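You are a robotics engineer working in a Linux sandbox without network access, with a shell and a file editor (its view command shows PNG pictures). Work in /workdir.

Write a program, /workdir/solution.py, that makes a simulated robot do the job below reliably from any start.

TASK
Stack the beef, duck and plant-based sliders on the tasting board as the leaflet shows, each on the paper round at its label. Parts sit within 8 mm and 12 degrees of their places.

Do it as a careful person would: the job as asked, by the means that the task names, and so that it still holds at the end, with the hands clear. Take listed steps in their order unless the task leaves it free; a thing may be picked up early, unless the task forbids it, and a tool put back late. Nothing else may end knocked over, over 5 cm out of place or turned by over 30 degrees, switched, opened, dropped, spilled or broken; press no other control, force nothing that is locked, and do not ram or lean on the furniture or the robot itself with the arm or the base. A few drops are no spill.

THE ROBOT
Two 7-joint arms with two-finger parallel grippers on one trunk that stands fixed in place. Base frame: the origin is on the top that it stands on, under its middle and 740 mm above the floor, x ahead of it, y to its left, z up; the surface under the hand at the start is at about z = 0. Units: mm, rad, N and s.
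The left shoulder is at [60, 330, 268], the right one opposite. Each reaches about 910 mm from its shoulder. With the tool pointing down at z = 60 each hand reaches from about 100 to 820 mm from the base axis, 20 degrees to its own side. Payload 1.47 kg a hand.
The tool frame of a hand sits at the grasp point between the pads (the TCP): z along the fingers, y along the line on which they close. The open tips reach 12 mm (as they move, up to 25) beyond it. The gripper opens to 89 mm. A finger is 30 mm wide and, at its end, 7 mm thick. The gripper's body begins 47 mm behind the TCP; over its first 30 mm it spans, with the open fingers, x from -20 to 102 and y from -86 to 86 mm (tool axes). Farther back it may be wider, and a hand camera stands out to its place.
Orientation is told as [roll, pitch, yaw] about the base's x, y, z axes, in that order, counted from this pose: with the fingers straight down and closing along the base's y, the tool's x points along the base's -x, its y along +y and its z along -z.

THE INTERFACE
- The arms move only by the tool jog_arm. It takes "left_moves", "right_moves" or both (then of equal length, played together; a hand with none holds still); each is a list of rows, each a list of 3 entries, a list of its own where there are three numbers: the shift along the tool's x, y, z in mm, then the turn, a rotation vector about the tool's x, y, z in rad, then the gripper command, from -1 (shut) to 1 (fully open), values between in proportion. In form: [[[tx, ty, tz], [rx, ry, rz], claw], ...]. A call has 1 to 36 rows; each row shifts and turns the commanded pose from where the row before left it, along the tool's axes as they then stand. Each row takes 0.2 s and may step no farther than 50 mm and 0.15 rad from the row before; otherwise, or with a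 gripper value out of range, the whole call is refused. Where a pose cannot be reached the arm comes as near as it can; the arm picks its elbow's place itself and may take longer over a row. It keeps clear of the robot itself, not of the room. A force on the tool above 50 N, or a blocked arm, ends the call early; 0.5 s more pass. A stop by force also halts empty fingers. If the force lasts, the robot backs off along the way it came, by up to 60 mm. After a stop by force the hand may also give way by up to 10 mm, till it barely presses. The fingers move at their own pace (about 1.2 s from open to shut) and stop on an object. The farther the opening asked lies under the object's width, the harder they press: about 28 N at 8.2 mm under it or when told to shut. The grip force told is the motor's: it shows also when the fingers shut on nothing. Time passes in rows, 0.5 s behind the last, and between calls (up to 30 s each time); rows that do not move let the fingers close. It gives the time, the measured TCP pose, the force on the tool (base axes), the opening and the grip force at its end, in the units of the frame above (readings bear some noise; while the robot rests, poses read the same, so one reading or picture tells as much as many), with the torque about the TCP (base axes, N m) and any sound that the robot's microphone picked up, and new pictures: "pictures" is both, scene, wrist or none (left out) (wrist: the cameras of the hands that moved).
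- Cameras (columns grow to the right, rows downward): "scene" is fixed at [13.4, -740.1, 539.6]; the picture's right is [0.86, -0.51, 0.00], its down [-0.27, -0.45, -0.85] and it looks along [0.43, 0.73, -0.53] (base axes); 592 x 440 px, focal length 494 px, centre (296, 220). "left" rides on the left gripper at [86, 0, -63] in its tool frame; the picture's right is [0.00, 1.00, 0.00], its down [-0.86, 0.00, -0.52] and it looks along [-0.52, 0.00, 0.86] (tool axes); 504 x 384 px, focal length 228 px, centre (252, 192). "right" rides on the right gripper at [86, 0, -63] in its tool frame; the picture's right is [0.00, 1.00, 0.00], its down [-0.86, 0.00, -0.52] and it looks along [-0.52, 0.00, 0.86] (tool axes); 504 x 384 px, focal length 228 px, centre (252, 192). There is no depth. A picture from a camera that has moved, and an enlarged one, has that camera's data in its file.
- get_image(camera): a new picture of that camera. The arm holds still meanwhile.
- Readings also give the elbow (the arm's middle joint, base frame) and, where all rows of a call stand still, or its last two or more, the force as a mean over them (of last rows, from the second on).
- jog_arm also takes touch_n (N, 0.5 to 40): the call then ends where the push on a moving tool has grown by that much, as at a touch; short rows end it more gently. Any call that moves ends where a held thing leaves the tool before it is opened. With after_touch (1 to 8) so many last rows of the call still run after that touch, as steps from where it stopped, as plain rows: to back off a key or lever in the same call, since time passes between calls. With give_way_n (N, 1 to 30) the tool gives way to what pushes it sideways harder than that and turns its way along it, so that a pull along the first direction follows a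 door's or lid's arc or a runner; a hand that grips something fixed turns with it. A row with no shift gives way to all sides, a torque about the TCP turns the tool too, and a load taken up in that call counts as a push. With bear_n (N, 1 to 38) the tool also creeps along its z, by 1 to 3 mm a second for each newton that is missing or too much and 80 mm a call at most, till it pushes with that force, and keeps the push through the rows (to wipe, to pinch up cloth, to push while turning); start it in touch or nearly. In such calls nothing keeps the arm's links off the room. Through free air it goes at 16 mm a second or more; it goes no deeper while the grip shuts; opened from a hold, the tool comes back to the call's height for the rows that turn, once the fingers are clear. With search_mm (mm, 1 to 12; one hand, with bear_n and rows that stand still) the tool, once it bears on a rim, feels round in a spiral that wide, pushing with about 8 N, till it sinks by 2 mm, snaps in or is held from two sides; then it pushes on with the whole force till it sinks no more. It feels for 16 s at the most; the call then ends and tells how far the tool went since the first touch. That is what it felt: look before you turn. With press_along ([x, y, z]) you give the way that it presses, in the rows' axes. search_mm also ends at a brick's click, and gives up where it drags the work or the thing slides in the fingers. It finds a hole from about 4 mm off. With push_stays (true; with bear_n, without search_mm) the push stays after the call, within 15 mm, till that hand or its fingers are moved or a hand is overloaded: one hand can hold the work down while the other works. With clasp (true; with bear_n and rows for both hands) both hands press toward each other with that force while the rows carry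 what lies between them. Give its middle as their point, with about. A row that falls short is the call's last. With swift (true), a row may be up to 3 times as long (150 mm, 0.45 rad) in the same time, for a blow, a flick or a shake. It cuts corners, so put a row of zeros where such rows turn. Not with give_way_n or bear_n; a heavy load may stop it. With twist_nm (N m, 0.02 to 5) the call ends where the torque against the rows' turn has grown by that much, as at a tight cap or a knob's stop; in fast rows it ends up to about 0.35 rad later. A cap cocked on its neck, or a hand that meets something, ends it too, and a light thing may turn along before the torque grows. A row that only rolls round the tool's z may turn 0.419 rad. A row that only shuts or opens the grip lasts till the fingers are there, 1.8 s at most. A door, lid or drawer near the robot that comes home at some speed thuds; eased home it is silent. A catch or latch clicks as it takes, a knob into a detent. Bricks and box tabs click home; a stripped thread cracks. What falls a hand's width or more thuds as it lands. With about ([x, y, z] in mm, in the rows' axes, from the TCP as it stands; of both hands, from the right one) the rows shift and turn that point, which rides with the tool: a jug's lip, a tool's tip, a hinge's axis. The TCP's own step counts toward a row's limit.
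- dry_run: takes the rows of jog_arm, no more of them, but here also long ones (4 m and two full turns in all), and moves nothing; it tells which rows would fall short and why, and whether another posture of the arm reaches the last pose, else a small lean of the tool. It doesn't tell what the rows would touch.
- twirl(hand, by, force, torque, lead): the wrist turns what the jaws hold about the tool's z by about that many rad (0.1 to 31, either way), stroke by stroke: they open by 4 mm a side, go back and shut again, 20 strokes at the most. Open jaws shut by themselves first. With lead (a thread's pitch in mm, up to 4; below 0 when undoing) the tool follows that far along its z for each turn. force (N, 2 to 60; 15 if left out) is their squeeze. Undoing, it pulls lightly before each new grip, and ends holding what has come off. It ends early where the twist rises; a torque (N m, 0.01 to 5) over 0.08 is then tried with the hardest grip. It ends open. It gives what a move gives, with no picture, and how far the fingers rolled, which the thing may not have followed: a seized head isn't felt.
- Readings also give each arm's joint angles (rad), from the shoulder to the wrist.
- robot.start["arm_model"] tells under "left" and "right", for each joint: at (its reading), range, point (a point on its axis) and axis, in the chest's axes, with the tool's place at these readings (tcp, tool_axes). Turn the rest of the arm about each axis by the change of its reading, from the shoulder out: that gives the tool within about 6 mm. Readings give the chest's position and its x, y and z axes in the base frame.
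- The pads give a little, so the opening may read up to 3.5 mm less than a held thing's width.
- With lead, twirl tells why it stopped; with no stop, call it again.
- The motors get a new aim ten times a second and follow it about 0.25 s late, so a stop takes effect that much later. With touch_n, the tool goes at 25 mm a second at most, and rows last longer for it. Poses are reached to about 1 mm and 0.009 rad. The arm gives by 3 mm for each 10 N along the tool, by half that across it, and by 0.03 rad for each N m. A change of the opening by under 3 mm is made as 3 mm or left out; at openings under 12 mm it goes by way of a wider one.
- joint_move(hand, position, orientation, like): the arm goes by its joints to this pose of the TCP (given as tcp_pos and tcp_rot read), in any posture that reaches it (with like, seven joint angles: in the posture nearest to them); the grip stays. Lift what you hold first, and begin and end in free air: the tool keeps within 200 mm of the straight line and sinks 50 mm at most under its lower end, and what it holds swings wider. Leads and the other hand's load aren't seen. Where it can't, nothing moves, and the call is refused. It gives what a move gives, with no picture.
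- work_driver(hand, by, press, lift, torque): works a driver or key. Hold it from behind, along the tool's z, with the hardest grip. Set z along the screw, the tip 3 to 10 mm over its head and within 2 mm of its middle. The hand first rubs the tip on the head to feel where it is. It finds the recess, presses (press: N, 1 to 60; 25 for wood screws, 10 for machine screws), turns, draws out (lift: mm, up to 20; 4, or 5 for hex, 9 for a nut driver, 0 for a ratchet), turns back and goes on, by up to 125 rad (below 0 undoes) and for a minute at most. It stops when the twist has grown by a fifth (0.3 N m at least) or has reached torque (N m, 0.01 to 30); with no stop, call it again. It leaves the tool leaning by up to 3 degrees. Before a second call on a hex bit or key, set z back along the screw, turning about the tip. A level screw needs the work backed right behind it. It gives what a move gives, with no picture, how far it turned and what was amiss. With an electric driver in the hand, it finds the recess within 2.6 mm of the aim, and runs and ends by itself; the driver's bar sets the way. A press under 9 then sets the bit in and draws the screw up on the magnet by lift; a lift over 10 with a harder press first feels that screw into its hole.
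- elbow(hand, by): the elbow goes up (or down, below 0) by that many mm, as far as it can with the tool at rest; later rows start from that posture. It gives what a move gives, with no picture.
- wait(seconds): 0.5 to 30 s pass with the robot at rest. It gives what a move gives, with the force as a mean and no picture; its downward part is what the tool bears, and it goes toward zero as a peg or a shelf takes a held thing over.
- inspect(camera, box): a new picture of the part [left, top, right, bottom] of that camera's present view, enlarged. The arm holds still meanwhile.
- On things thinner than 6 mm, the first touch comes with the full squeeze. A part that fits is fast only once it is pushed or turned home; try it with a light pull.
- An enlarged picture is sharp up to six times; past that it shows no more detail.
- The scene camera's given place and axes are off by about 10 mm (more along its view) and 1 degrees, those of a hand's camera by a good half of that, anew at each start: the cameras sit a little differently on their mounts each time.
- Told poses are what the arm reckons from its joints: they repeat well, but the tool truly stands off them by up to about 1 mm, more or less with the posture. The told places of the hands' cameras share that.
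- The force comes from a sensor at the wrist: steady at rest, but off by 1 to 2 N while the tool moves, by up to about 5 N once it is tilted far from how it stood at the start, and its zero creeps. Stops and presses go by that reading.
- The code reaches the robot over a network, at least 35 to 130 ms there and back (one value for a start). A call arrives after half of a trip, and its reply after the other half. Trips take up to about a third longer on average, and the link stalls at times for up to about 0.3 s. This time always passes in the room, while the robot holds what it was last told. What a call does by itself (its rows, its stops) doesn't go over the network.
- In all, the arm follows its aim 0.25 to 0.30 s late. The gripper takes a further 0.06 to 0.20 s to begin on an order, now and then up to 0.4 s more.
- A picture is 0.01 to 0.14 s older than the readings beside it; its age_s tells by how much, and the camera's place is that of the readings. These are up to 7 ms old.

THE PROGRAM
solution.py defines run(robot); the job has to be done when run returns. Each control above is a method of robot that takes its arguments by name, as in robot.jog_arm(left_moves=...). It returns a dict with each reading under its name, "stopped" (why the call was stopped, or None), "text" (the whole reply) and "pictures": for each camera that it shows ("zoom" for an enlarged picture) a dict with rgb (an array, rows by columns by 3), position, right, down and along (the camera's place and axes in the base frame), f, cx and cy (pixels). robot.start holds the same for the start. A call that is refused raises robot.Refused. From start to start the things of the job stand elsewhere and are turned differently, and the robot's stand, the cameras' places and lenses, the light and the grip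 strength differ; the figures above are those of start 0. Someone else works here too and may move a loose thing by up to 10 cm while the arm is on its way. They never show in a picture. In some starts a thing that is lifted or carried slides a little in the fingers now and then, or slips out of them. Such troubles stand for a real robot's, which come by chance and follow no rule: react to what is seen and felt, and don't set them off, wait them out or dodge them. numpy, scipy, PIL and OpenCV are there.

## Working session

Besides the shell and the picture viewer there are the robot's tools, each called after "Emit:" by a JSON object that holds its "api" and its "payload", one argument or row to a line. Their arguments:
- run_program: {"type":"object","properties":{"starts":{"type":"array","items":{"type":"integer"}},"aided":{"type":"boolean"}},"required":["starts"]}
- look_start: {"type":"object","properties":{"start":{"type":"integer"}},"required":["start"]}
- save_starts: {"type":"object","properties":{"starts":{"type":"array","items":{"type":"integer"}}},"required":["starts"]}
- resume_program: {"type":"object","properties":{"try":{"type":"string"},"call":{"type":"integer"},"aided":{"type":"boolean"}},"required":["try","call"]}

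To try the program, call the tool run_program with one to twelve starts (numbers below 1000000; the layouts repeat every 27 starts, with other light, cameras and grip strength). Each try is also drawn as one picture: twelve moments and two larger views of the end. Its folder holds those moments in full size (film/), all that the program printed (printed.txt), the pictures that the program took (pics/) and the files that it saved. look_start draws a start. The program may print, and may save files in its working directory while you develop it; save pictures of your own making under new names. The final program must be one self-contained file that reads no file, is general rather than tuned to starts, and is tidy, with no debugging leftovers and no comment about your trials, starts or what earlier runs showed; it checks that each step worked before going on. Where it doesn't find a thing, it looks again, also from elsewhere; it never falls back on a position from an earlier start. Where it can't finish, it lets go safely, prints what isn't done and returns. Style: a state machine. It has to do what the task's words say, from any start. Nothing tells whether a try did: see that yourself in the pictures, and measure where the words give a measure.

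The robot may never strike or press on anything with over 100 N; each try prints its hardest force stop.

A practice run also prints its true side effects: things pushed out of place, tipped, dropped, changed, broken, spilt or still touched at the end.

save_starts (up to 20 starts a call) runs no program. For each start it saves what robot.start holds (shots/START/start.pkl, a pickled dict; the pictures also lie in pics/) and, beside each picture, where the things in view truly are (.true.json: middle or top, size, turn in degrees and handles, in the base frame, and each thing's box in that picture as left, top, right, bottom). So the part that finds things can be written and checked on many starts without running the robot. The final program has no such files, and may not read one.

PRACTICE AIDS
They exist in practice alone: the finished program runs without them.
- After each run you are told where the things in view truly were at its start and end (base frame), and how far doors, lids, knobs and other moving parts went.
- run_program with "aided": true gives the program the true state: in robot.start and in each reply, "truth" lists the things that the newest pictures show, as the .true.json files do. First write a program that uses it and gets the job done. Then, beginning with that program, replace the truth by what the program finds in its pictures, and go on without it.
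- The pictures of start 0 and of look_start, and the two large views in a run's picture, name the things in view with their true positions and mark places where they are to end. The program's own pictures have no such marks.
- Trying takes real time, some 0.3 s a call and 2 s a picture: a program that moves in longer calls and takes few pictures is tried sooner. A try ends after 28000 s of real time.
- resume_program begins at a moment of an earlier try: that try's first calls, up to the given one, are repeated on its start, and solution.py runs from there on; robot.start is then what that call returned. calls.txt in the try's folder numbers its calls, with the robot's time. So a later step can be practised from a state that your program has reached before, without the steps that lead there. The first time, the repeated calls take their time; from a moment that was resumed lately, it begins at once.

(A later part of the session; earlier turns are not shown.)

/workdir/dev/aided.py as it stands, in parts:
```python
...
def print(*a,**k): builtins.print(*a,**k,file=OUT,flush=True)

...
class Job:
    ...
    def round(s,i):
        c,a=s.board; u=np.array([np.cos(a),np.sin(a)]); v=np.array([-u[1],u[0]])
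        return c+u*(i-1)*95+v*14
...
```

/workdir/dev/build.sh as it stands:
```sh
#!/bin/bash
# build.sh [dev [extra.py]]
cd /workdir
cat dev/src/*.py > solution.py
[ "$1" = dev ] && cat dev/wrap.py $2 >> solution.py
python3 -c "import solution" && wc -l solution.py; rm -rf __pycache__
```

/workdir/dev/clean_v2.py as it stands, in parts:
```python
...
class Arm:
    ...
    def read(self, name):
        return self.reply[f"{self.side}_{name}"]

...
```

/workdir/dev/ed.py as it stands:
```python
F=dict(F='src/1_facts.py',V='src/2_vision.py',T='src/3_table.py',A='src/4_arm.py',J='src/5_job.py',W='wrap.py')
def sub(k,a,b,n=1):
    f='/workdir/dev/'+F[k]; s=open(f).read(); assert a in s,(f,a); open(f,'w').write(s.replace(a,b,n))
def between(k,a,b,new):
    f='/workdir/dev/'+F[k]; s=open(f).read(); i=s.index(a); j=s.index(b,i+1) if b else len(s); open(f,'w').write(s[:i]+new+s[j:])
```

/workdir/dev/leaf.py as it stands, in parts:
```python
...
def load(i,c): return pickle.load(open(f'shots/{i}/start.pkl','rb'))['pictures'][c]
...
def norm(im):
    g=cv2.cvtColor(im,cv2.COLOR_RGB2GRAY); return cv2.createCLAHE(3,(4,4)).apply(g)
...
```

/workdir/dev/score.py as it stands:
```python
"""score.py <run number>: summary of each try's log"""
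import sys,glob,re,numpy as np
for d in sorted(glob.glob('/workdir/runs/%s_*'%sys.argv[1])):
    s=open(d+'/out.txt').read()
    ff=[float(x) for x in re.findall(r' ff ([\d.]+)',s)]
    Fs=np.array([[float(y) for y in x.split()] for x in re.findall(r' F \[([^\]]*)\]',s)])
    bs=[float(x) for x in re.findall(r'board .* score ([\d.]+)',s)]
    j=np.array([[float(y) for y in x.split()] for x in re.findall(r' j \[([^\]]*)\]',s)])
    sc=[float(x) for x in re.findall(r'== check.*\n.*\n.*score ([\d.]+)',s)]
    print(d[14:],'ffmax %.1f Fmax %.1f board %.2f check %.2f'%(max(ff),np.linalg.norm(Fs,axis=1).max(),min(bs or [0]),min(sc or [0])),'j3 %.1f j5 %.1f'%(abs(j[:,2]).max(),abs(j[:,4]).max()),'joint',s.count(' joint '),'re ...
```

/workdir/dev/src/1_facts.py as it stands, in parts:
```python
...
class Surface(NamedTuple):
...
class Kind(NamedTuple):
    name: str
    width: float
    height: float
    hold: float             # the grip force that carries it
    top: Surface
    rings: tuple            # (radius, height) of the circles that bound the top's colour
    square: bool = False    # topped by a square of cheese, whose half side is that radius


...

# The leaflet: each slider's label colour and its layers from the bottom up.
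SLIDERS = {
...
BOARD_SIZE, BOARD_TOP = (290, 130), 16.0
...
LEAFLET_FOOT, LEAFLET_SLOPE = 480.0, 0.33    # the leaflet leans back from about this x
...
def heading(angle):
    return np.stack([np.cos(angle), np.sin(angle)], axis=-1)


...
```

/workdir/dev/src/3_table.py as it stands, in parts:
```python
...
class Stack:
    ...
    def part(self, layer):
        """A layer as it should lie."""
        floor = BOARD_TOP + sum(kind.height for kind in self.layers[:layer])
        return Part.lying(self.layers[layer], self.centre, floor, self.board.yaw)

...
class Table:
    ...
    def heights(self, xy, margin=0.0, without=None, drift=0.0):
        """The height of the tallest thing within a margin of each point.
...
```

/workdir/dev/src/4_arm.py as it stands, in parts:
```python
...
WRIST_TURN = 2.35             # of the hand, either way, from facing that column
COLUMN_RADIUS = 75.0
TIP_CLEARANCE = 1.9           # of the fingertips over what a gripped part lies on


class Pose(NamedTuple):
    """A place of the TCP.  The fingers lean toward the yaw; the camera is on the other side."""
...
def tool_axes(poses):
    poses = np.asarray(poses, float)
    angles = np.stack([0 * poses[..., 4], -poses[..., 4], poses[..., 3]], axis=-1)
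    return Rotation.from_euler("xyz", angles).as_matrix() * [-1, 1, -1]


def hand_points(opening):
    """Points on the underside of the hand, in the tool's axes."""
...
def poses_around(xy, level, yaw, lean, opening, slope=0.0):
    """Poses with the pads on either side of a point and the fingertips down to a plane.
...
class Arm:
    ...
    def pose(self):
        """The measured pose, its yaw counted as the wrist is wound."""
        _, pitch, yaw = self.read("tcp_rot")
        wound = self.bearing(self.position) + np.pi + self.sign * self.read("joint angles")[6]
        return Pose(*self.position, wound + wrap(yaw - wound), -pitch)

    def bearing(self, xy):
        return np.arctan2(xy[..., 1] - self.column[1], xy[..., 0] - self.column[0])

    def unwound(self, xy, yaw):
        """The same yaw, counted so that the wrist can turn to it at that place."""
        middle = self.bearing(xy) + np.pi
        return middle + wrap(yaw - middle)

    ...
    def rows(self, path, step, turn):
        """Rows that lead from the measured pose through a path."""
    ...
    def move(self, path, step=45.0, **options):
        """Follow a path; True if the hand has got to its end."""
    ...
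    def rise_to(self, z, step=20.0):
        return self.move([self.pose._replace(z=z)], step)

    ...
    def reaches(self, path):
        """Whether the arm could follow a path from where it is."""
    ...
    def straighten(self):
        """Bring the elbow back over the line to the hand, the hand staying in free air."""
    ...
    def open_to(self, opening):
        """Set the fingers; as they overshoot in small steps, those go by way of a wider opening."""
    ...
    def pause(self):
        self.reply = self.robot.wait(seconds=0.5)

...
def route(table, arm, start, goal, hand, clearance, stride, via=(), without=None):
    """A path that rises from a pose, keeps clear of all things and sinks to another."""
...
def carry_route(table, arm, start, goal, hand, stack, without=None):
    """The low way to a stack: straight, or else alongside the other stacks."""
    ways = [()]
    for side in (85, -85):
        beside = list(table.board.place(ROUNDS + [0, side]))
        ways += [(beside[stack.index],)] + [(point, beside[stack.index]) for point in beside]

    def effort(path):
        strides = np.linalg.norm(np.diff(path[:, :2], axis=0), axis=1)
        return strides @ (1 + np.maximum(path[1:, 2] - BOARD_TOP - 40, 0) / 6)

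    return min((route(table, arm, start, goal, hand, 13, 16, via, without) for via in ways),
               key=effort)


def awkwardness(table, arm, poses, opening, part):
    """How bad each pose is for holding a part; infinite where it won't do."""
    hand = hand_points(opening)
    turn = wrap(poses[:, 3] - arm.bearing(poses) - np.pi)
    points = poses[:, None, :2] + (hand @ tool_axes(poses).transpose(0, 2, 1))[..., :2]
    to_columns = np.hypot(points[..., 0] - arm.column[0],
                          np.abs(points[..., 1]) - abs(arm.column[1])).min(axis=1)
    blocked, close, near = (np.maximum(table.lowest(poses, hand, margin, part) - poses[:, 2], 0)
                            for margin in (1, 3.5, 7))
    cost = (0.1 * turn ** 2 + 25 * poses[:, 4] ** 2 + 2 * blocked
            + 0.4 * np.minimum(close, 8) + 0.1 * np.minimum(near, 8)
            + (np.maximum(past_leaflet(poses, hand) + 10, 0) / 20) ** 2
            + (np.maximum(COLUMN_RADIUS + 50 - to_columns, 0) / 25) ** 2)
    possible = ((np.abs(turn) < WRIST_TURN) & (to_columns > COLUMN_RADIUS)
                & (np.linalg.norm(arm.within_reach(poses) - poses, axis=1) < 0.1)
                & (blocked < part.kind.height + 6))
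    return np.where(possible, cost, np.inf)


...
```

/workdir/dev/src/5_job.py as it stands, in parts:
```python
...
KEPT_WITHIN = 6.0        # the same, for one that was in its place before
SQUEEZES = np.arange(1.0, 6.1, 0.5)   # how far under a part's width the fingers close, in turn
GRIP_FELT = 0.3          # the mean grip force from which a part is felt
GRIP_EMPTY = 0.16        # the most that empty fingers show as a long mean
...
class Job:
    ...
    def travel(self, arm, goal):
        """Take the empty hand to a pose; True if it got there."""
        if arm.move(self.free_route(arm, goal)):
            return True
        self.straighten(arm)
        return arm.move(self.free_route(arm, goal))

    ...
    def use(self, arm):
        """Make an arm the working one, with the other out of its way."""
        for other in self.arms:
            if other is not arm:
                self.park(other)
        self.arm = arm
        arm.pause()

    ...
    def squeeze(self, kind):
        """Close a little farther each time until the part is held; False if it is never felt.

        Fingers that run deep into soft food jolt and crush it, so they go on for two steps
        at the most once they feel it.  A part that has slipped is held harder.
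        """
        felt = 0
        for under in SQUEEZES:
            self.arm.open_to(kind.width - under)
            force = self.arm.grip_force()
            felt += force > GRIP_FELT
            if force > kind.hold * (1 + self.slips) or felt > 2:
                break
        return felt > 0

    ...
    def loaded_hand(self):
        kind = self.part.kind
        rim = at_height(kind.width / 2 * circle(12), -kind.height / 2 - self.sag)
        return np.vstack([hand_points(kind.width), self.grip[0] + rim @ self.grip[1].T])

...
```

View /workdir/dev/post.png

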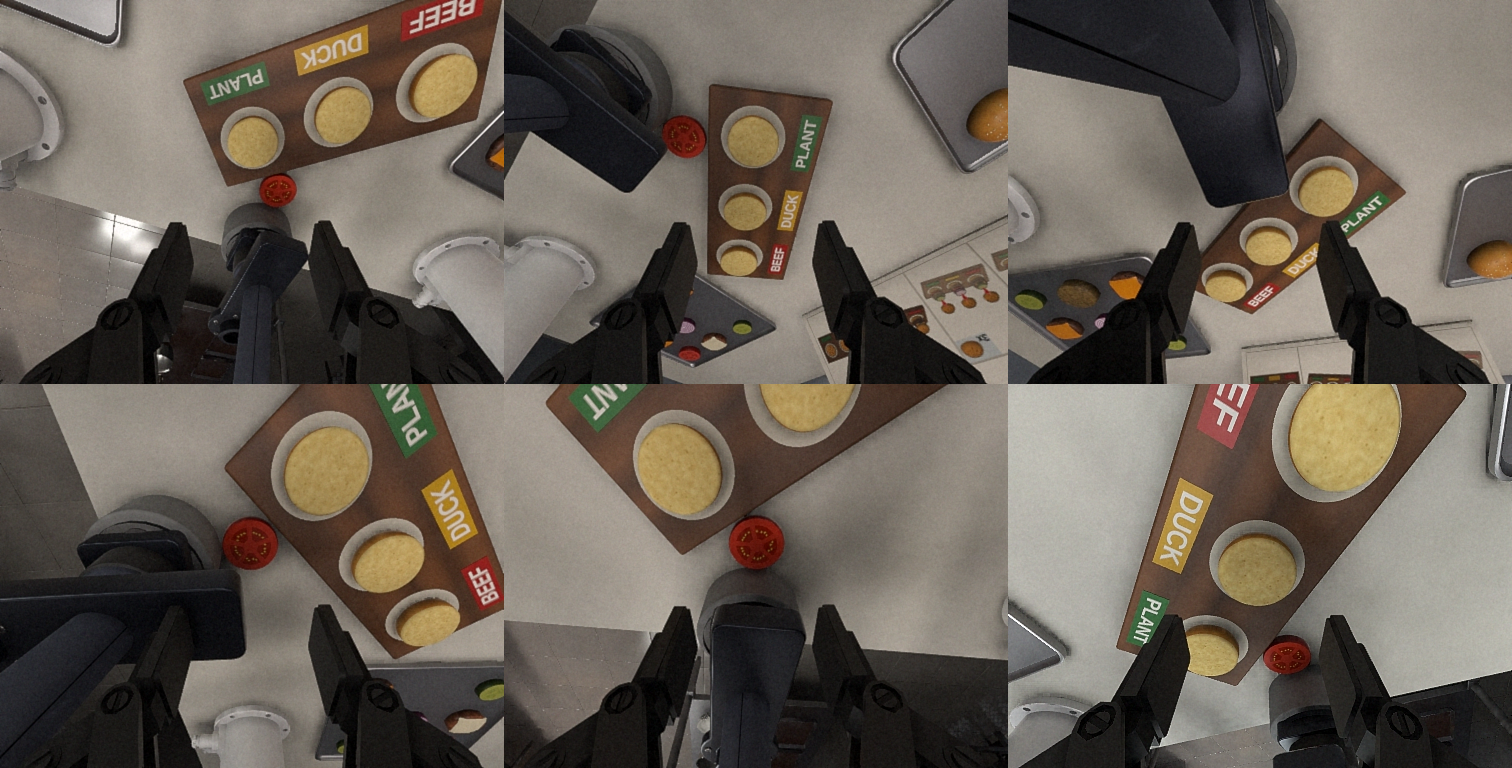

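```bash
cd /workdir/dev; grep -n "GRIP_FORCES =" clean_v2.py; grep -n "= Kind(" clean_v2.py | cut -c1-70; cat > t19.py <<'E'
import glob,re,sys,collections,numpy as np
D=collections.defaultdict(list)
for f in sorted(sum([glob.glob(f'/workdir/runs/{r}_*/out.txt') for r in sys.argv[1:]],[])):
    s=open(f).read()
    for m in re.finditer(r'== grasp (.*?)(?=== check|== choose)',s,re.S):
        b=m[1]; i=b.find('look'); 
        if i<0: continue
        g=re.findall(r'GRIP grasp (\S+) (\S+) (\S+) (\S+)',b[:i])
        if not g: continue
        k,u,w,F=g[-1]; j=b[:i].rfind('GRIP')
        rest=b[j:]; e=rest.find('== set_down'); held=rest[:e] if e>0 else rest
        ff=[float(x) for x in re.findall(r' ff (\S+)',held)]
        sd=[float(x) for x in re.findall(r' ff (\S+)',rest[e:])][:2] if e>0 else []
        sag=re.findall(r'fit .* moved \[\s*\S+\s+\S+\s+(\S+?)\s*\]',held)
        D[k].append((float(u),float(F),np.mean(ff+sd),e>0,-float(sag[-1]) if sag else 0,float(w)))
for k,v in D.items():
    v=np.array(v); print(k)
    for u in np.unique(v[:,0]):
        r=v[v[:,0]==u]; print('   u',u,'n',len(r),'F pan %.2f'%r[:,1].mean(),'air',np.sort(r[r[:,3]>0,2]).round(1),'lost',r[r[:,3]==0,1],'sag max %.1f'%r[r[:,3]>0,4].max(initial=0))
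E
python3 t19.py 035 036 | cut -c1-170; echo; python3 t19.py 028 029 | cut -c1-150 | head -50
```

```text
984:GRIP_FORCES = (1.0, 2.2, 5.5)   # the least that holds a part, the aim, the most that won't dent it
40:HEEL = Kind("bun heel", 56, 16, 6.3, 0.8, Surface((.65, .575, .38),
41:CROWN = Kind("bun crown", 56, 28, 3.3, 1.6, Surface((.55, .37, .15)
43:BEEF = Kind("cheddar beef patty", 56, 11, 1.5, 2.6, Surface((.64, .
45:DUCK = Kind("duck patty", 54, 13, 3.0, 1.7, Surface((.69, .676, .61
47:PLANT = Kind("plant-based patty", 55, 14, 3.6, 1.8, Surface((.34, .
49:TOMATO = Kind("tomato slice", 50, 10, 5.8, 0.6, Surface((.60, .145,
51:ONION = Kind("onion slice", 46, 9, 2.6, 1.8, Surface((.60, .53, .64
52:PICKLE = Kind("pickle slice", 40, 9, 5.0, 0.7, Surface((.45, .48, .
bun_heel
   u 0.5 n 4 F pan 0.40 air [0.3 0.3 0.4 0.4] lost [] sag max 0.0
   u 1.0 n 8 F pan 0.41 air [0.2 0.3 0.4 0.5 0.5 0.5 0.5 0.5] lost [] sag max 0.0
   u 1.5 n 17 F pan 0.56 air [0.2 0.3 0.3 0.3 0.4 0.4 0.4 0.4 0.4 0.4 0.5 0.5 0.5 0.5 0.6 0.6 0.6] lost [] sag max 0.2
   u 2.0 n 5 F pan 0.64 air [0.2 0.2 0.3 0.4 0.6] lost [] sag max 1.0
   u 2.5 n 8 F pan 0.56 air [0.2 0.2 0.3 0.4 0.4 0.5 0.7 0.8] lost [] sag max 0.0
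   u 3.0 n 1 F pan 1.10 air [0.5] lost [] sag max 0.2
cheddar_beef_patty
   u 0.5 n 10 F pan 0.58 air [0.3 0.3 0.3 0.5 0.6 0.6 0.6 0.8 0.9 1. ] lost [] sag max 1.7
   u 1.0 n 17 F pan 1.39 air [0.7 0.8 0.8 0.9 0.9 1.1 1.1 1.2 1.2 1.5 1.6 1.6 1.7 1.7 2.  2.  2.9] lost [] sag max 1.8
   u 2.5 n 1 F pan 2.10 air [1.9] lost [] sag max 0.0
duck_patty
   u 0.5 n 5 F pan 0.64 air [0.5 0.5 0.6 0.7 0.8] lost [] sag max 2.8
   u 1.0 n 5 F pan 1.04 air [0.9 1.1 1.2 1.4] lost [0.5] sag max 3.0
   u 1.5 n 4 F pan 1.00 air [0.7 0.8 1.2 1.4] lost [] sag max 1.8
   u 2.5 n 1 F pan 1.50 air [1.7] lost [] sag max 1.6
tomato_slice
   u 0.5 n 5 F pan 0.50 air [0.4 0.4 0.6 0.8] lost [0.4] sag max 2.2
   u 1.0 n 11 F pan 0.75 air [0.4 0.5 0.5 0.5 0.6 0.7 0.7 0.7 0.8 1.2] lost [0.9] sag max 3.1
   u 1.5 n 8 F pan 0.86 air [0.6 0.7 0.7 1.1 1.1 1.1 1.2 1.2] lost [] sag max 2.6
   u 2.0 n 4 F pan 1.02 air [0.7 0.9 0.9 1.2] lost [] sag max 2.8
plant-based_patty
   u 0.5 n 2 F pan 1.10 air [0.6 0.8] lost [] sag max 0.0
   u 1.0 n 3 F pan 1.00 air [0.7 0.7 1.1] lost [] sag max 0.0
   u 1.5 n 2 F pan 1.05 air [0.6 0.8] lost [] sag max 0.0
   u 2.0 n 4 F pan 1.15 air [0.4 0.9 1.  1.1] lost [] sag max 0.5
   u 2.5 n 2 F pan 1.15 air [1. 1.] lost [] sag max 0.0
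pickle_slice
   u 0.5 n 1 F pan 0.40 air [0.3] lost [] sag max 0.3
   u 1.0 n 10 F pan 0.60 air [0.4 0.4 0.4 0.5 0.5 0.7 0.8 0.8 0.8 1.1] lost [] sag max 4.3
   u 1.5 n 9 F pan 0.89 air [0.3 0.5 0.6 0.9 1.  1.3 1.3] lost [1.1 1.2] sag max 3.1
   u 2.0 n 8 F pan 0.94 air [0.6 0.6 0.8 1.  1.  1.  1.1 1.4] lost [] sag max 2.1
   u 2.5 n 3 F pan 1.10 air [1.2] lost [0.6 1.7] sag max 2.7
onion_slice
   u 0.5 n 1 F pan 0.50 air [0.4] lost [] sag max 0.6
   u 1.0 n 5 F pan 0.52 air [0.2 0.5 0.5 0.5 0.9] lost [] sag max 1.8
   u 1.5 n 5 F pan 1.22 air [1.1 1.1 1.2 1.2 1.3] lost [] sag max 1.5
   u 2.0 n 2 F pan 1.25 air [1.4 1.6] lost [] sag max 1.6
bun_crown
   u 0.5 n 7 F pan 0.56 air [0.4 0.4 0.5 0.6 0.6 0.6 0.7] lost [] sag max 2.6
   u 1.0 n 16 F pan 0.95 air [0.4 0.4 0.5 0.7 0.8 0.8 0.8 0.8 0.8 0.8 0.9 1.1 1.1 1.1 1.3 1.5] lost [] sag max 3.9
   u 1.5 n 6 F pan 0.92 air [0.4 0.9 1.  1.1 1.2 1.4] lost [] sag max 2.4
   u 2.0 n 5 F pan 0.88 air [0.6 0.8 0.8 0.8 1. ] lost [] sag max 2.9
   u 2.5 n 3 F pan 0.97 air [0.8 0.8 0.9] lost [] sag max 2.5
   u 3.5 n 3 F pan 1.00 air [0.8 0.9 1.2] lost [] sag max 2.0

bun_heel
   u 6.3 n 27 F pan 2.60 air [1.2 1.4 1.5 1.7 1.9 2.  2.  2.  2.2 2.2 2.2 2.2 2.2 2.3 2.3 2.4 2.4 2.5
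 2.5 2.5 2.6 2.6 2.7 2.8 2.9 3.1 3.7] lost [] sag max 1.8
cheddar_beef_patty
   u 1.5 n 17 F pan 3.13 air [2.2 2.3 2.5 2.7 2.8 2.9 3.  3.1 3.4 3.4 3.4 3.6 3.7 3.7 3.9 4.  4.3] lost [] sag max 2.4
   u 2.9 n 1 F pan 2.30 air [2.2] lost [] sag max 0.3
duck_patty
   u 3.0 n 8 F pan 2.88 air [0.8 2.5 2.8 2.9 2.9 3.  3.  3.8] lost [] sag max 2.9
   u 4.0 n 1 F pan 3.30 air [2.8] lost [] sag max 0.2
tomato_slice
   u 5.8 n 20 F pan 1.82 air [1.1 1.2 1.2 1.2 1.3 1.4 1.5 1.5 1.5 1.5 1.7 1.7 1.8 1.9 2.  2.2 2.4 3.2] lost [1.2 1.4] sag max 4.7
plant-based_patty
   u 3.6 n 9 F pan 2.93 air [1.8 2.  2.  2.4 2.6 2.8 3.1 3.2 4.5] lost [] sag max 4.2
pickle_slice
   u 5.0 n 16 F pan 1.56 air [1.1 1.1 1.3 1.4 1.4 1.4 1.4 1.5 1.6 1.6 1.6 1.7 1.7 1.8 1.8 2.2] lost [] sag max 4.8
   u 6.5 n 2 F pan 1.55 air [1.4 1.5] lost [] sag max 2.9
onion_slice
   u 2.6 n 9 F pan 2.54 air [2.  2.1 2.3 2.4 2.6 2.6 2.8 2.8 2.9] lost [] sag max 2.1
bun_crown
   u 3.3 n 26 F pan 3.32 air [0.9 1.4 1.6 1.9 2.2 2.3 2.4 2.6 2.9 3.  3.1 3.3 3.4 3.5 3.6 3.6 3.9 4.
 4.  4.  4.2 4.3 4.4 4.6 4.6 5.3] lost [] sag max 4.2
   u 4.1 n 1 F pan 1.40 air [1.7] lost [] sag max 0.0
```

```bash
cd /workdir/dev; cat > e_next.py <<'E'
from ed import *
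sub('F','''    hold: float             # the grip force that carries it
''','''    squeeze: float          # how far under its width the fingers close at first
    hold: float             # the grip force that carries it
''')
between('F','HEEL = Kind(','# The leaflet:','''HEEL = Kind("bun heel", 56, 16, 1.0, .35, Surface((.65, .575, .38), .04), ((27.1, 13.7),))
CROWN = Kind("bun crown", 56, 28, 1.0, .55, Surface((.55, .37, .15), .14),
             ((27.5, 1.5), (28.4, 7), (27.5, 13), (24.5, 19), (17.5, 25), (8, 28)))
BEEF = Kind("cheddar beef patty", 56, 11, 1.0, .7, Surface((.64, .39, .045), .45),
            ((21.6, 10.8),), square=True)
DUCK = Kind("duck patty", 54, 13, 1.0, .7, Surface((.69, .676, .615), .25),
            ((21.9, 12.7),), square=True)
PLANT = Kind("plant-based patty", 55, 14, 1.5, .6, Surface((.34, .275, .17), .35),
             ((26.3, 1), (27.2, 7), (25.6, 12.5)))
TOMATO = Kind("tomato slice", 50, 10, 1.5, .6, Surface((.60, .145, .09), .45),
              ((24.4, 1.5), (24.5, 10)))
ONION = Kind("onion slice", 46, 9, 1.5, .55, Surface((.60, .53, .64), .45), ((21.4, 9),))
PICKLE = Kind("pickle slice", 40, 9, 1.5, .5, Surface((.45, .48, .18), .45), ((19.3, 9),))

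''')
sub('J','''SQUEEZES = np.arange(1.0, 6.1, 0.5)   # how far under a part's width the fingers close, in turn
''','''SQUEEZE_STEP = 0.5       # by which the fingers close farther until they hold a part
DEEPEST_SQUEEZE = 6.0    # under its width
''')
sub('J','for under in SQUEEZES:','for under in np.arange(kind.squeeze, DEEPEST_SQUEEZE, SQUEEZE_STEP):')
sub('A','''COLUMN_RADIUS = 75.0
''','''COLUMN_RADIUS = 75.0
MIDDLE_POST = (-15.0, 0.0)    # between the arms; with its bracket it is as thick as a column
''')
sub('A','''    def bearing(self, xy):''','''    def room(self, xy):
        """Distance from the nearest of the robot's columns and its middle post."""
        posts = np.array([self.column, self.column * [1, -1], MIDDLE_POST])
        return np.linalg.norm(xy[..., None, :2] - posts, axis=-1).min(axis=-1)

    def bearing(self, xy):''')
between('A','    points = poses[:, None, :2] + (hand @ tool_axes','    blocked, close, near','''    room = arm.room(poses[:, None, :3] + hand @ tool_axes(poses).transpose(0, 2, 1)).min(axis=1)
''')
sub('A','COLUMN_RADIUS + 50 - to_columns','COLUMN_RADIUS + 50 - room')
sub('A','(to_columns > COLUMN_RADIUS)','(room > COLUMN_RADIUS)')
sub('A','''    """The low way to a stack: straight, or else alongside the other stacks."""''',
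'''    """The low and open way to a stack: straight, or else alongside the other stacks."""''')
sub('A','''        return strides @ (1 + np.maximum(path[1:, 2] - BOARD_TOP - 40, 0) / 6)
''','''        high = np.maximum(path[1:, 2] - BOARD_TOP - 40, 0)
        cramped = np.maximum(190 - arm.room(path[1:]), path[1:, 0] - LEAFLET_FOOT + 70)
        return strides @ (1 + high / 6 + np.maximum(cramped, 0) / 10)
''')
E
python3 e_next.py; cat > x_post.py <<'E'

def run(robot):
    job = Job(robot); out = []
    rng = np.random.default_rng(0)
    for arm in job.arms[::-1]:
        job.use(arm); xy = np.array([220., 0])
        job.travel(arm, Pose(*xy, 200, arm.unwound(xy, np.pi))); job.straighten(arm)
        for i in range(350):
            xy = rng.uniform(70, 190) * heading(rng.uniform(-1.0, 1.0))
            yaw = arm.bearing(xy) + np.pi + rng.uniform(-WRIST_TURN, WRIST_TURN)
            lean = rng.choice([0, 0, rng.uniform(-.49, .49)])
            level = rng.choice([0, 0, 30, 60])
            p = poses_around(xy, level + 2., yaw, lean, 62.)
            hover = p + [0, 0, 130, 0, 0]
            try: t = robot.dry_run(**{f'{arm.side}_moves': arm.rows(np.array([hover, p + [0, 0, 50, 0, 0], p]), 400, 1.2)})['text']
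            except robot.Refused as e: t = 'REFUSED'
            out.append((arm.side, xy, level, p, t))
    _pk.dump(out, open('post.pkl', 'wb'))
E
./build.sh dev dev/x_post.py
```

```text
1595 solution.py
```

Emit:
{"api": "run_program", "payload": {
  "starts": [155],
  "aided": true
}}

```text
start 155: the program ran to its end; ended at 67 s after 711 calls; force stops 0; side effects: none; picture: runs/037_start155/film.png
truly, at the start (base frame, mm): tasting board middle [285.0, 11.0, 8.0], turned 129.0 degrees; slider bun heel middle [210.0, 437.0, 12.0], turned -88.0 degrees; cheddar beef patty middle [237.0, -233.0, 10.0], turned -92.0 degrees; cheddar beef patty middle [315.0, -406.0, 10.0], turned -92.0 degrees; pickle slice middle [230.0, -403.0, 9.0], turned -92.0 degrees; sesame slider crown middle [295.0, 440.0, 18.0], turned -88.0 degrees; slider bun heel middle [213.0, 352.0, 12.0], turned -88.0 degrees; white cheese duck patty middle [403.0, -325.0, 11.0], turned -92.0 degrees; tomato slice middle [322.0, -237.0, 9.0], turned -92.0 degrees; red onion slice middle [318.0, -322.0, 9.0], turned -92.0 degrees; sesame slider crown middle [298.0, 355.0, 18.0], turned -88.0 degrees; slider bun heel middle [216.0, 267.0, 12.0], turned -88.0 degrees; tomato slice middle [400.0, -410.0, 9.0], turned -92.0 degrees; plain plant-based patty middle [233.0, -318.0, 11.0], turned -92.0 degrees; pickle slice middle [407.0, -240.0, 9.0], turned -92.0 degrees; sesame slider crown middle [301.0, 270.0, 18.0], turned -88.0 degrees
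truly, at the end (base frame, mm): tasting board middle [285.0, 11.0, 8.0], turned 129.0 degrees; slider bun heel middle [210.0, 437.0, 12.0], turned -88.0 degrees; cheddar beef patty middle [237.0, -233.0, 10.0], turned -92.0 degrees; cheddar beef patty middle [315.0, -406.0, 10.0], turned -92.0 degrees; pickle slice middle [230.0, -403.0, 9.0], turned -92.0 degrees; sesame slider crown middle [295.0, 440.0, 18.0], turned -88.0 degrees; slider bun heel middle [213.0, 352.0, 12.0], turned -88.0 degrees; white cheese duck patty middle [403.0, -325.0, 11.0], turned -92.0 degrees; tomato slice middle [322.0, -237.0, 9.0], turned -92.0 degrees; red onion slice middle [318.0, -322.0, 9.0], turned -92.0 degrees; sesame slider crown middle [298.0, 355.0, 18.0], turned -88.0 degrees; slider bun heel middle [216.0, 267.0, 12.0], turned -88.0 degrees; tomato slice middle [400.0, -410.0, 9.0], turned -92.0 degrees; plain plant-based patty middle [233.0, -318.0, 11.0], turned -92.0 degrees; pickle slice middle [407.0, -240.0, 9.0], turned -92.0 degrees; sesame slider crown middle [301.0, 270.0, 18.0], turned -88.0 degrees
```

```bash
cd /workdir/dev; cat /workdir/runs/037_start155/printed.txt | head; cat > t20.py <<'E'
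import sys,pickle,numpy as np
sys.path.insert(0,'/workdir'); sys.dont_write_bytecode=True
exec(''.join(open(f'/workdir/dev/src/{f}').read() for f in ['1_facts.py','2_vision.py','3_table.py','4_arm.py']))
O=pickle.load(open('/workdir/runs/037_start155/post.pkl','rb'))
O=[o for o in O if o[4]!='REFUSED']
ok=np.array(['short' not in o[4] for o in O]); body=np.array(['body' in o[4] for o in O])
P=np.array([o[3] for o in O]); hand=hand_points(62.)
pts=P[:,None,:3]+hand@tool_axes(P).transpose(0,2,1)
print(len(O),ok.sum(),body.sum())
for px in (-30,-15,0,15,30):
    room=np.linalg.norm(pts[...,:2]-[px,0],axis=-1).min(1)
    e=np.arange(20,200,10)
    print(px,' '.join('%d:%d/%d'%(a,(ok&(room>=a)&(room<a+10)).sum(),((room>=a)&(room<a+10)).sum()) for a in e))
room=np.linalg.norm(pts[...,:2]-[-15,0],axis=-1).min(1)
print('failing with room')
for o,r in zip(O,room):
    if 'short' in o[4] and r>115: print(o[0],o[1].round(),o[2],o[3][3:].round(2),round(r),o[4][o[4].find('row'):][:80])
print('near ok')
for o,r in zip(O,room):
    if 'short' not in o[4] and np.hypot(*o[1])<95 and o[2]==0: print(o[0],o[1].round(),o[2],o[3][3:].round(2),round(r))
E
python3 t20.py | cut -c1-220 | head -80
```

```text
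700 560 132
-30 20:9/35 30:24/54 40:17/38 50:36/46 60:44/50 70:63/73 80:59/63 90:59/59 100:47/49 110:53/55 120:40/40 130:26/26 140:22/22 150:18/18 160:7/7 170:11/12 180:9/9 190:2/2
-15 20:20/65 30:18/39 40:45/54 50:42/49 60:67/75 70:65/67 80:53/54 90:47/48 100:50/53 110:39/39 120:24/24 130:20/20 140:17/17 150:8/8 160:8/9 170:8/8 180:1/1 190:0/0
0 20:28/60 30:42/50 40:44/57 50:81/85 60:58/60 70:55/57 80:47/47 90:52/55 100:30/30 110:22/22 120:19/19 130:14/14 140:8/8 150:10/11 160:5/5 170:0/0 180:0/0 190:0/0
15 20:39/58 30:50/64 40:84/87 50:55/55 60:57/59 70:50/51 80:49/51 90:29/30 100:22/22 110:15/15 120:15/15 130:4/4 140:12/13 150:3/3 160:0/0 170:0/0 180:0/0 190:0/0
30 20:65/82 30:65/72 40:71/71 50:50/51 60:54/55 70:42/44 80:34/36 90:22/22 100:13/13 110:12/12 120:9/9 130:8/9 140:2/2 150:1/1 160:0/0 170:0/0 180:0/0 190:0/0
failing with room
right [ 101. -155.] 0 [2.5  0.18] 166 row 3 (row 3: joint 2, 4 at its end (1 is at the shoulder); short by 41.0 mm and
near ok
right [ 89. -20.] 0 [2.56 0.  ] 79
right [71. 11.] 0 [3.23 0.47] 73
right [79.  5.] 0 [3.08 0.  ] 74
right [92. -6.] 0 [ 6.93 -0.47] 29
right [ 47. -62.] 0 [ 5.01 -0.31] 6
right [ 76. -40.] 0 [6.4 0. ] 11
right [71. 50.] 0 [3.9 0. ] 77
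right [90.  3.] 0 [ 6.78 -0.37] 18
left [62. 53.] 0 [1.25 0.  ] 12
left [71. 29.] 0 [3.78 0.  ] 66
left [74. 22.] 0 [3.31 0.  ] 72
left [ 72. -18.] 0 [3.33 0.  ] 62
left [ 53. -66.] 0 [2.23 0.  ] 75
left [76. 18.] 0 [3.1 0. ] 70
left [75. 25.] 0 [3.16 0.  ] 71
left [ 66. -53.] 0 [-0.09 -0.02] 10
left [91. 28.] 0 [3.22 0.  ] 88
left [84.  9.] 0 [2.98 0.  ] 76
left [79. 28.] 0 [3.16 0.  ] 75
left [75. 50.] 0 [0.09 0.  ] 9
left [ 86. -36.] 0 [0.17 0.  ] 11
left [ 62. -58.] 0 [1.91 0.  ] 60
```

```bash
cd /workdir/dev; ls x_*; cat x_drop.py 2>/dev/null | head -60
```

```text
x_board.py
x_drop.py
x_hard.py
x_odd.py
x_post.py
x_scan.py
x_stale.py
def inject(px, job):
    rng = np.random.default_rng(int(abs(px.start['left_tcp_pos'][0]) * 10) + SEED); done = set()
    def hook(px, k):
        key = [x for x in k if x.endswith('_moves')][0]; rows = k[key]
        if px.state != 'carry' or len(rows) < 8: return
        task = (job.stack.name, job.stack.built)
        if task in done: return
        done.add(task)
        if rng.random() > RATE: return
        i = int(rng.integers(0, len(rows) - 2)); wide = 2 * (job.part.kind.width + 6) / 89 - 1
        k = dict(k); k[key] = [[r[0], r[1], wide if i <= n < i + 3 else r[2]] for n, r in enumerate(rows)] + [[[0, 0, 0], [0, 0, 0], rows[0][2]]]
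        k[key] = k[key][:36]
        kind = job.part.kind
        rep = px.do('jog_arm', **k)
        _BRIEF.append('\n DROP %s%d %d/%d' % (*task, i, len(rows)))
        return rep
    px.hook = hook
    _meas = Table.measure
    def m(s, views, guess, shift):
        p = _meas(s, views, guess, shift)
        if shift < 7: _BRIEF.append('[' + _err(p) + ']')
        return p
    Table.measure = m
SEED, RATE = 0, 0.45
```

```bash
cd /workdir/dev; python3 - <<'E'
from ed import *
sub('A','''MIDDLE_POST = (-15.0, 0.0)    # between the arms; with its bracket it is as thick as a column''','''MIDDLE_POST = (-25.0, 0.0)    # between the arms; with its foot it is as thick as a column''')
E
cat > x_near.py <<'E'

def inject(px, job):
    spots = [(84, 3), (85, 45), (80, -45), (450, 40), (78, 10), (120, 150), (120, -150)]
    carry = job.carry; done = set(); count = [0]
    def c():
        task = (job.stack.name, job.stack.built)
        if task not in done:
            done.add(task); count[0] += 1
            if count[0] % 2 == 0 and spots:
                xy = np.array(spots.pop(0), float); arm = job.arm
                if job.table.heights(xy, job.part.kind.width / 2 + 3) == 0:
                    yaw = arm.unwound(xy, np.pi)
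                    for z in (62, 80, 110):
                        goal = Pose(*xy, z, yaw)
                        path = route(job.table, arm, arm.pose, goal, job.loaded_hand(), 13, 16, [xy + [60 if xy[0] < 300 else -40, 0]])
                        if arm.reaches(path): break
                    arm.move(path, step=22)
                    o = arm.opening; arm.open_to(o + 10); arm.pause(); arm.rise_to(arm.pose.z + 30); arm.open_to(o)
                    _BRIEF.append('\n DROP %s%d at %s #%d' % (*task, arm.position, px.n))
        return carry()
    job.carry = c
E
./build.sh dev dev/x_near.py
```

```text
1598 solution.py
```

Emit:
{"api": "run_program", "payload": {
  "starts": [155,159,147],
  "aided": true
}}

```text
start 155: the program ran to its end; ended at 1349 s after 998 calls; force stops 0; side effects: none; picture: runs/038_start155/film.png
truly, at the start (base frame, mm): tasting board middle [285.0, 11.0, 8.0], turned 129.0 degrees; slider bun heel middle [210.0, 437.0, 12.0], turned -88.0 degrees; cheddar beef patty middle [237.0, -233.0, 10.0], turned -92.0 degrees; cheddar beef patty middle [315.0, -406.0, 10.0], turned -92.0 degrees; pickle slice middle [230.0, -403.0, 9.0], turned -92.0 degrees; sesame slider crown middle [295.0, 440.0, 18.0], turned -88.0 degrees; slider bun heel middle [213.0, 352.0, 12.0], turned -88.0 degrees; white cheese duck patty middle [403.0, -325.0, 11.0], turned -92.0 degrees; tomato slice middle [322.0, -237.0, 9.0], turned -92.0 degrees; red onion slice middle [318.0, -322.0, 9.0], turned -92.0 degrees; sesame slider crown middle [298.0, 355.0, 18.0], turned -88.0 degrees; slider bun heel middle [216.0, 267.0, 12.0], turned -88.0 degrees; tomato slice middle [400.0, -410.0, 9.0], turned -92.0 degrees; plain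 plant-based patty middle [233.0, -318.0, 11.0], turned -92.0 degrees; pickle slice middle [407.0, -240.0, 9.0], turned -92.0 degrees; sesame slider crown middle [301.0, 270.0, 18.0], turned -88.0 degrees
truly, at the end (base frame, mm): tasting board middle [285.0, 11.0, 8.0], turned 129.0 degrees; slider bun heel middle [214.0, 77.0, 24.0], turned -155.0 degrees; cheddar beef patty middle [336.0, -71.0, 37.0], turned -51.0 degrees; cheddar beef patty middle [333.0, -71.0, 48.0], turned -141.0 degrees; sesame slider crown middle [214.0, 77.0, 79.0], turned -161.0 degrees; slider bun heel middle [273.0, 2.0, 24.0], turned -114.0 degrees; white cheese duck patty middle [273.0, 4.0, 38.0], turned -50.0 degrees; tomato slice middle [214.0, 77.0, 37.0], turned -96.0 degrees; red onion slice middle [273.0, 4.0, 59.0], turned -68.0 degrees; sesame slider crown middle [274.0, 3.0, 78.0], turned -78.0 degrees; slider bun heel middle [334.0, -71.0, 24.0], turned -99.0 degrees; tomato slice middle [274.0, 3.0, 50.0], turned -164.0 degrees; plain plant-based patty middle [214.0, 78.0, 49.0], turned -54.0 degrees; pickle slice middle [213.0, 77.0, 60.0], turned -117.0 degrees; sesame slider crown middle [333.0, -71.0, 77.0], turned -100.0 degrees; shallow bun pan middle [256.0, 354.0, 6.0], turned -88.0 degrees
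The beef slider is stacked.
The duck slider is stacked.
The plant slider is stacked.
t=1349 calls=998 cpu=49 
 DROP duck0 at [84.1  3.1 91.4] #99 carry(duck0 #110) search(duck0 #120) 
 DROP plant1 at [85.4 44.9 92.9] #233 carry(plant1 #244) search(plant1 #254) 
 DROP beef1 at [ 80.8 -43.8  92.1] #332 carry(beef1 #343) search(beef1 #359) approach(duck2 #434) 
 DROP duck2 at [449.4  39.2  92.4] #463 carry(duck2 #474) search(duck2 #484) 
 DROP plant3 at [77.3  9.4 92.4] #570 carry(plant3 #581) search(plant3 #591) 
 DROP beef3 at [119.6 150.8  92.6] #684 carry(beef3 #695) search(beef3 #733) 
 DROP duck4 at [ 119.7 -150.2   92.3] #843 carry(duck4 #854) search(duck4 #911)

start 159: the program ran to its end; ended at 1006 s after 736 calls; force stops 0; side effects: none; picture: runs/038_start159/film.png
truly, at the start (base frame, mm): tasting board middle [259.0, -9.0, 8.0], turned -90.0 degrees; slider bun heel middle [235.0, 438.0, 12.0], turned -75.0 degrees; cheddar beef patty middle [187.0, -274.0, 10.0], turned -77.0 degrees; cheddar beef patty middle [307.0, -421.0, 10.0], turned -77.0 degrees; pickle slice middle [225.0, -440.0, 9.0], turned -77.0 degrees; sesame slider crown middle [317.0, 459.0, 18.0], turned -75.0 degrees; slider bun heel middle [256.0, 355.0, 12.0], turned -75.0 degrees; white cheese duck patty middle [372.0, -319.0, 11.0], turned -77.0 degrees; tomato slice middle [270.0, -255.0, 9.0], turned -77.0 degrees; red onion slice middle [289.0, -338.0, 9.0], turned -77.0 degrees; sesame slider crown middle [338.0, 377.0, 18.0], turned -75.0 degrees; slider bun heel middle [278.0, 273.0, 12.0], turned -75.0 degrees; tomato slice middle [390.0, -402.0, 9.0], turned -77.0 degrees; plain plant-based patty middle [206.0, -357.0, 11.0], turned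 -77.0 degrees; pickle slice middle [353.0, -236.0, 9.0], turned -77.0 degrees; sesame slider crown middle [360.0, 295.0, 18.0], turned -75.0 degrees
truly, at the end (base frame, mm): tasting board middle [194.0, 11.0, 8.0], turned -90.0 degrees; slider bun heel middle [208.0, 106.0, 24.0], turned -93.0 degrees; cheddar beef patty middle [209.0, 105.0, 37.0], turned 1.0 degrees; cheddar beef patty middle [208.0, 106.0, 48.0], turned 0.0 degrees; sesame slider crown middle [209.0, 107.0, 77.0], turned -153.0 degrees; slider bun heel middle [208.0, 12.0, 24.0], turned -106.0 degrees; white cheese duck patty middle [209.0, 10.0, 38.0], turned 0.0 degrees; red onion slice middle [209.0, 11.0, 59.0], turned -41.0 degrees; sesame slider crown middle [208.0, 12.0, 78.0], turned -112.0 degrees; slider bun heel middle [208.0, -83.0, 24.0], turned -153.0 degrees; tomato slice middle [208.0, 11.0, 50.0], turned -144.0 degrees; plain plant-based patty middle [209.0, -85.0, 49.0], turned -34.0 degrees; pickle slice middle [209.0, 105.0, 58.0], turned -64.0 degrees; sesame slider crown middle [208.0, -84.0, 79.0], turned -105.0 degrees; shallow bun pan middle [297.0, 366.0, 6.0], turned -75.0 degrees; shallow filling pan middle [289.0, -338.0, 6.0], turned -77.0 degrees
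The beef slider is stacked.
The duck slider is stacked.
The plant slider is stacked.
t=1006 calls=736 cpu=50 
 DROP duck0 at [84.1  3.4 91.4] #92 carry(duck0 #103) search(duck0 #117) 
 DROP beef1 at [85.  44.7 92.5] #216 carry(beef1 #227) search(beef1 #237) 
 DROP plant1 at [ 79.4 -45.4  91.3] #323 carry(plant1 #334) search(plant1 #351) 
 DROP duck2 at [450.1  39.9  92.1] #435 carry(duck2 #446) search(duck2 #456) 
 DROP beef3 at [77.   9.8 93. ] #538 carry(beef3 #549) search(beef3 #559)

start 147: the program ran to its end; ended at 1146 s after 835 calls; force stops 0; side effects: none; picture: runs/038_start147/film.png
truly, at the start (base frame, mm): tasting board middle [310.0, 219.0, 8.0], turned -178.0 degrees; slider bun heel middle [288.0, 613.0, 12.0], turned -98.0 degrees; cheddar beef patty middle [182.0, 42.0, 10.0], turned -100.0 degrees; cheddar beef patty middle [235.0, -140.0, 10.0], turned -100.0 degrees; sesame slider crown middle [373.0, 601.0, 18.0], turned -98.0 degrees; slider bun heel middle [277.0, 529.0, 12.0], turned -98.0 degrees; white cheese duck patty middle [334.0, -72.0, 11.0], turned -100.0 degrees; tomato slice middle [265.0, 27.0, 9.0], turned -100.0 degrees; red onion slice middle [250.0, -56.0, 9.0], turned -100.0 degrees; sesame slider crown middle [361.0, 517.0, 18.0], turned -98.0 degrees; slider bun heel middle [265.0, 445.0, 12.0], turned -98.0 degrees; tomato slice middle [319.0, -155.0, 9.0], turned -100.0 degrees; pickle slice middle [349.0, 12.0, 9.0], turned -100.0 degrees; sesame slider crown middle [349.0, 433.0, 18.0], turned -98.0 degrees; leaflet middle [597.0, 70.0, 133.0], turned -97.0 degrees; shallow bun pan middle [319.0, 523.0, 6.0], turned -98.0 degrees
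truly, at the end (base frame, mm): tasting board middle [310.0, 219.0, 8.0], turned -178.0 degrees; slider bun heel middle [215.0, 201.0, 24.0], turned -146.0 degrees; cheddar beef patty middle [404.0, 211.0, 37.0], turned -87.0 degrees; cheddar beef patty middle [404.0, 211.0, 48.0], turned -88.0 degrees; pickle slice middle [215.0, 202.0, 60.0], turned -134.0 degrees; sesame slider crown middle [215.0, 201.0, 79.0], turned -146.0 degrees; slider bun heel middle [311.0, 204.0, 24.0], turned -175.0 degrees; white cheese duck patty middle [311.0, 206.0, 38.0], turned -87.0 degrees; tomato slice middle [216.0, 202.0, 37.0], turned -132.0 degrees; red onion slice middle [310.0, 206.0, 59.0], turned -94.0 degrees; sesame slider crown middle [311.0, 205.0, 78.0], turned -128.0 degrees; slider bun heel middle [405.0, 208.0, 24.0], turned -134.0 degrees; tomato slice middle [311.0, 205.0, 50.0], turned 153.0 degrees; plain plant-based patty middle [214.0, 203.0, 49.0], turned -47.0 degrees; pickle slice middle [404.0, 210.0, 58.0], turned -117.0 degrees; sesame slider crown middle [405.0, 208.0, 77.0], turned -92.0 degrees
The beef slider is stacked.
The duck slider is stacked.
The plant slider is stacked.
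t=1146 calls=835 cpu=54 
 DROP duck0 at [83.6  2.7 92.4] #93 carry(duck0 #104) search(duck0 #115) 
 DROP beef1 at [85.4 45.1 92.5] #206 carry(beef1 #217) search(beef1 #251) 
 DROP plant1 at [ 80.8 -44.9  92.6] #343 carry(plant1 #354) search(plant1 #367) 
 DROP duck2 at [449.2  40.   91.1] #459 carry(duck2 #470) search(duck2 #480) 
 DROP beef3 at [77.8 10.8 93.5] #569 carry(beef3 #580) search(beef3 #594) 
 DROP plant3 at [119.9 149.4  92.9] #680 carry(plant3 #691) search(plant3 #701)
```

```bash
cd /workdir/dev; python3 score.py 036; python3 score.py 038; ./build.sh; awk 'length>100' ../solution.py; python3 -m pyflakes ../solution.py 2>&1 | head; cp ../solution.py clean_v3.py; grep -c "harness" ../solution.py
```

```text
036_start140 ffmax 2.4 Fmax 1.9 board 0.27 check 0.70 j3 1.1 j5 0.8 joint 4 refused 0 dry 0 short 0 sound 0
036_start151 ffmax 14.2 Fmax 2.6 board 0.30 check 0.71 j3 1.1 j5 0.8 joint 5 refused 0 dry 0 short 0 sound 0
036_start155 ffmax 2.0 Fmax 1.3 board 0.03 check 0.71 j3 1.7 j5 1.1 joint 13 refused 0 dry 71 short 3 sound 0
036_start159 ffmax 3.2 Fmax 1.6 board 0.22 check 0.71 j3 2.3 j5 0.8 joint 5 refused 0 dry 0 short 0 sound 0
036_start161 ffmax 2.4 Fmax 2.0 board 0.28 check 0.69 j3 2.4 j5 0.8 joint 5 refused 0 dry 0 short 0 sound 0
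036_start163 ffmax 2.1 Fmax 4.3 board 0.07 check 0.73 j3 2.1 j5 1.0 joint 4 refused 0 dry 0 short 0 sound 0
038_start147 ffmax 11.0 Fmax 1.8 board 0.29 check 0.72 j3 2.5 j5 1.4 joint 8 refused 0 dry 4 short 2 sound 0
038_start155 ffmax 8.2 Fmax 1.5 board 0.26 check 0.68 j3 2.5 j5 1.1 joint 13 refused 0 dry 0 short 3 sound 0
038_start159 ffmax 4.1 Fmax 1.8 board 0.03 check 0.71 j3 2.3 j5 1.2 joint 10 refused 0 dry 0 short 5 sound 0
1484 solution.py
python3.13: No module named pyflakes
0
```

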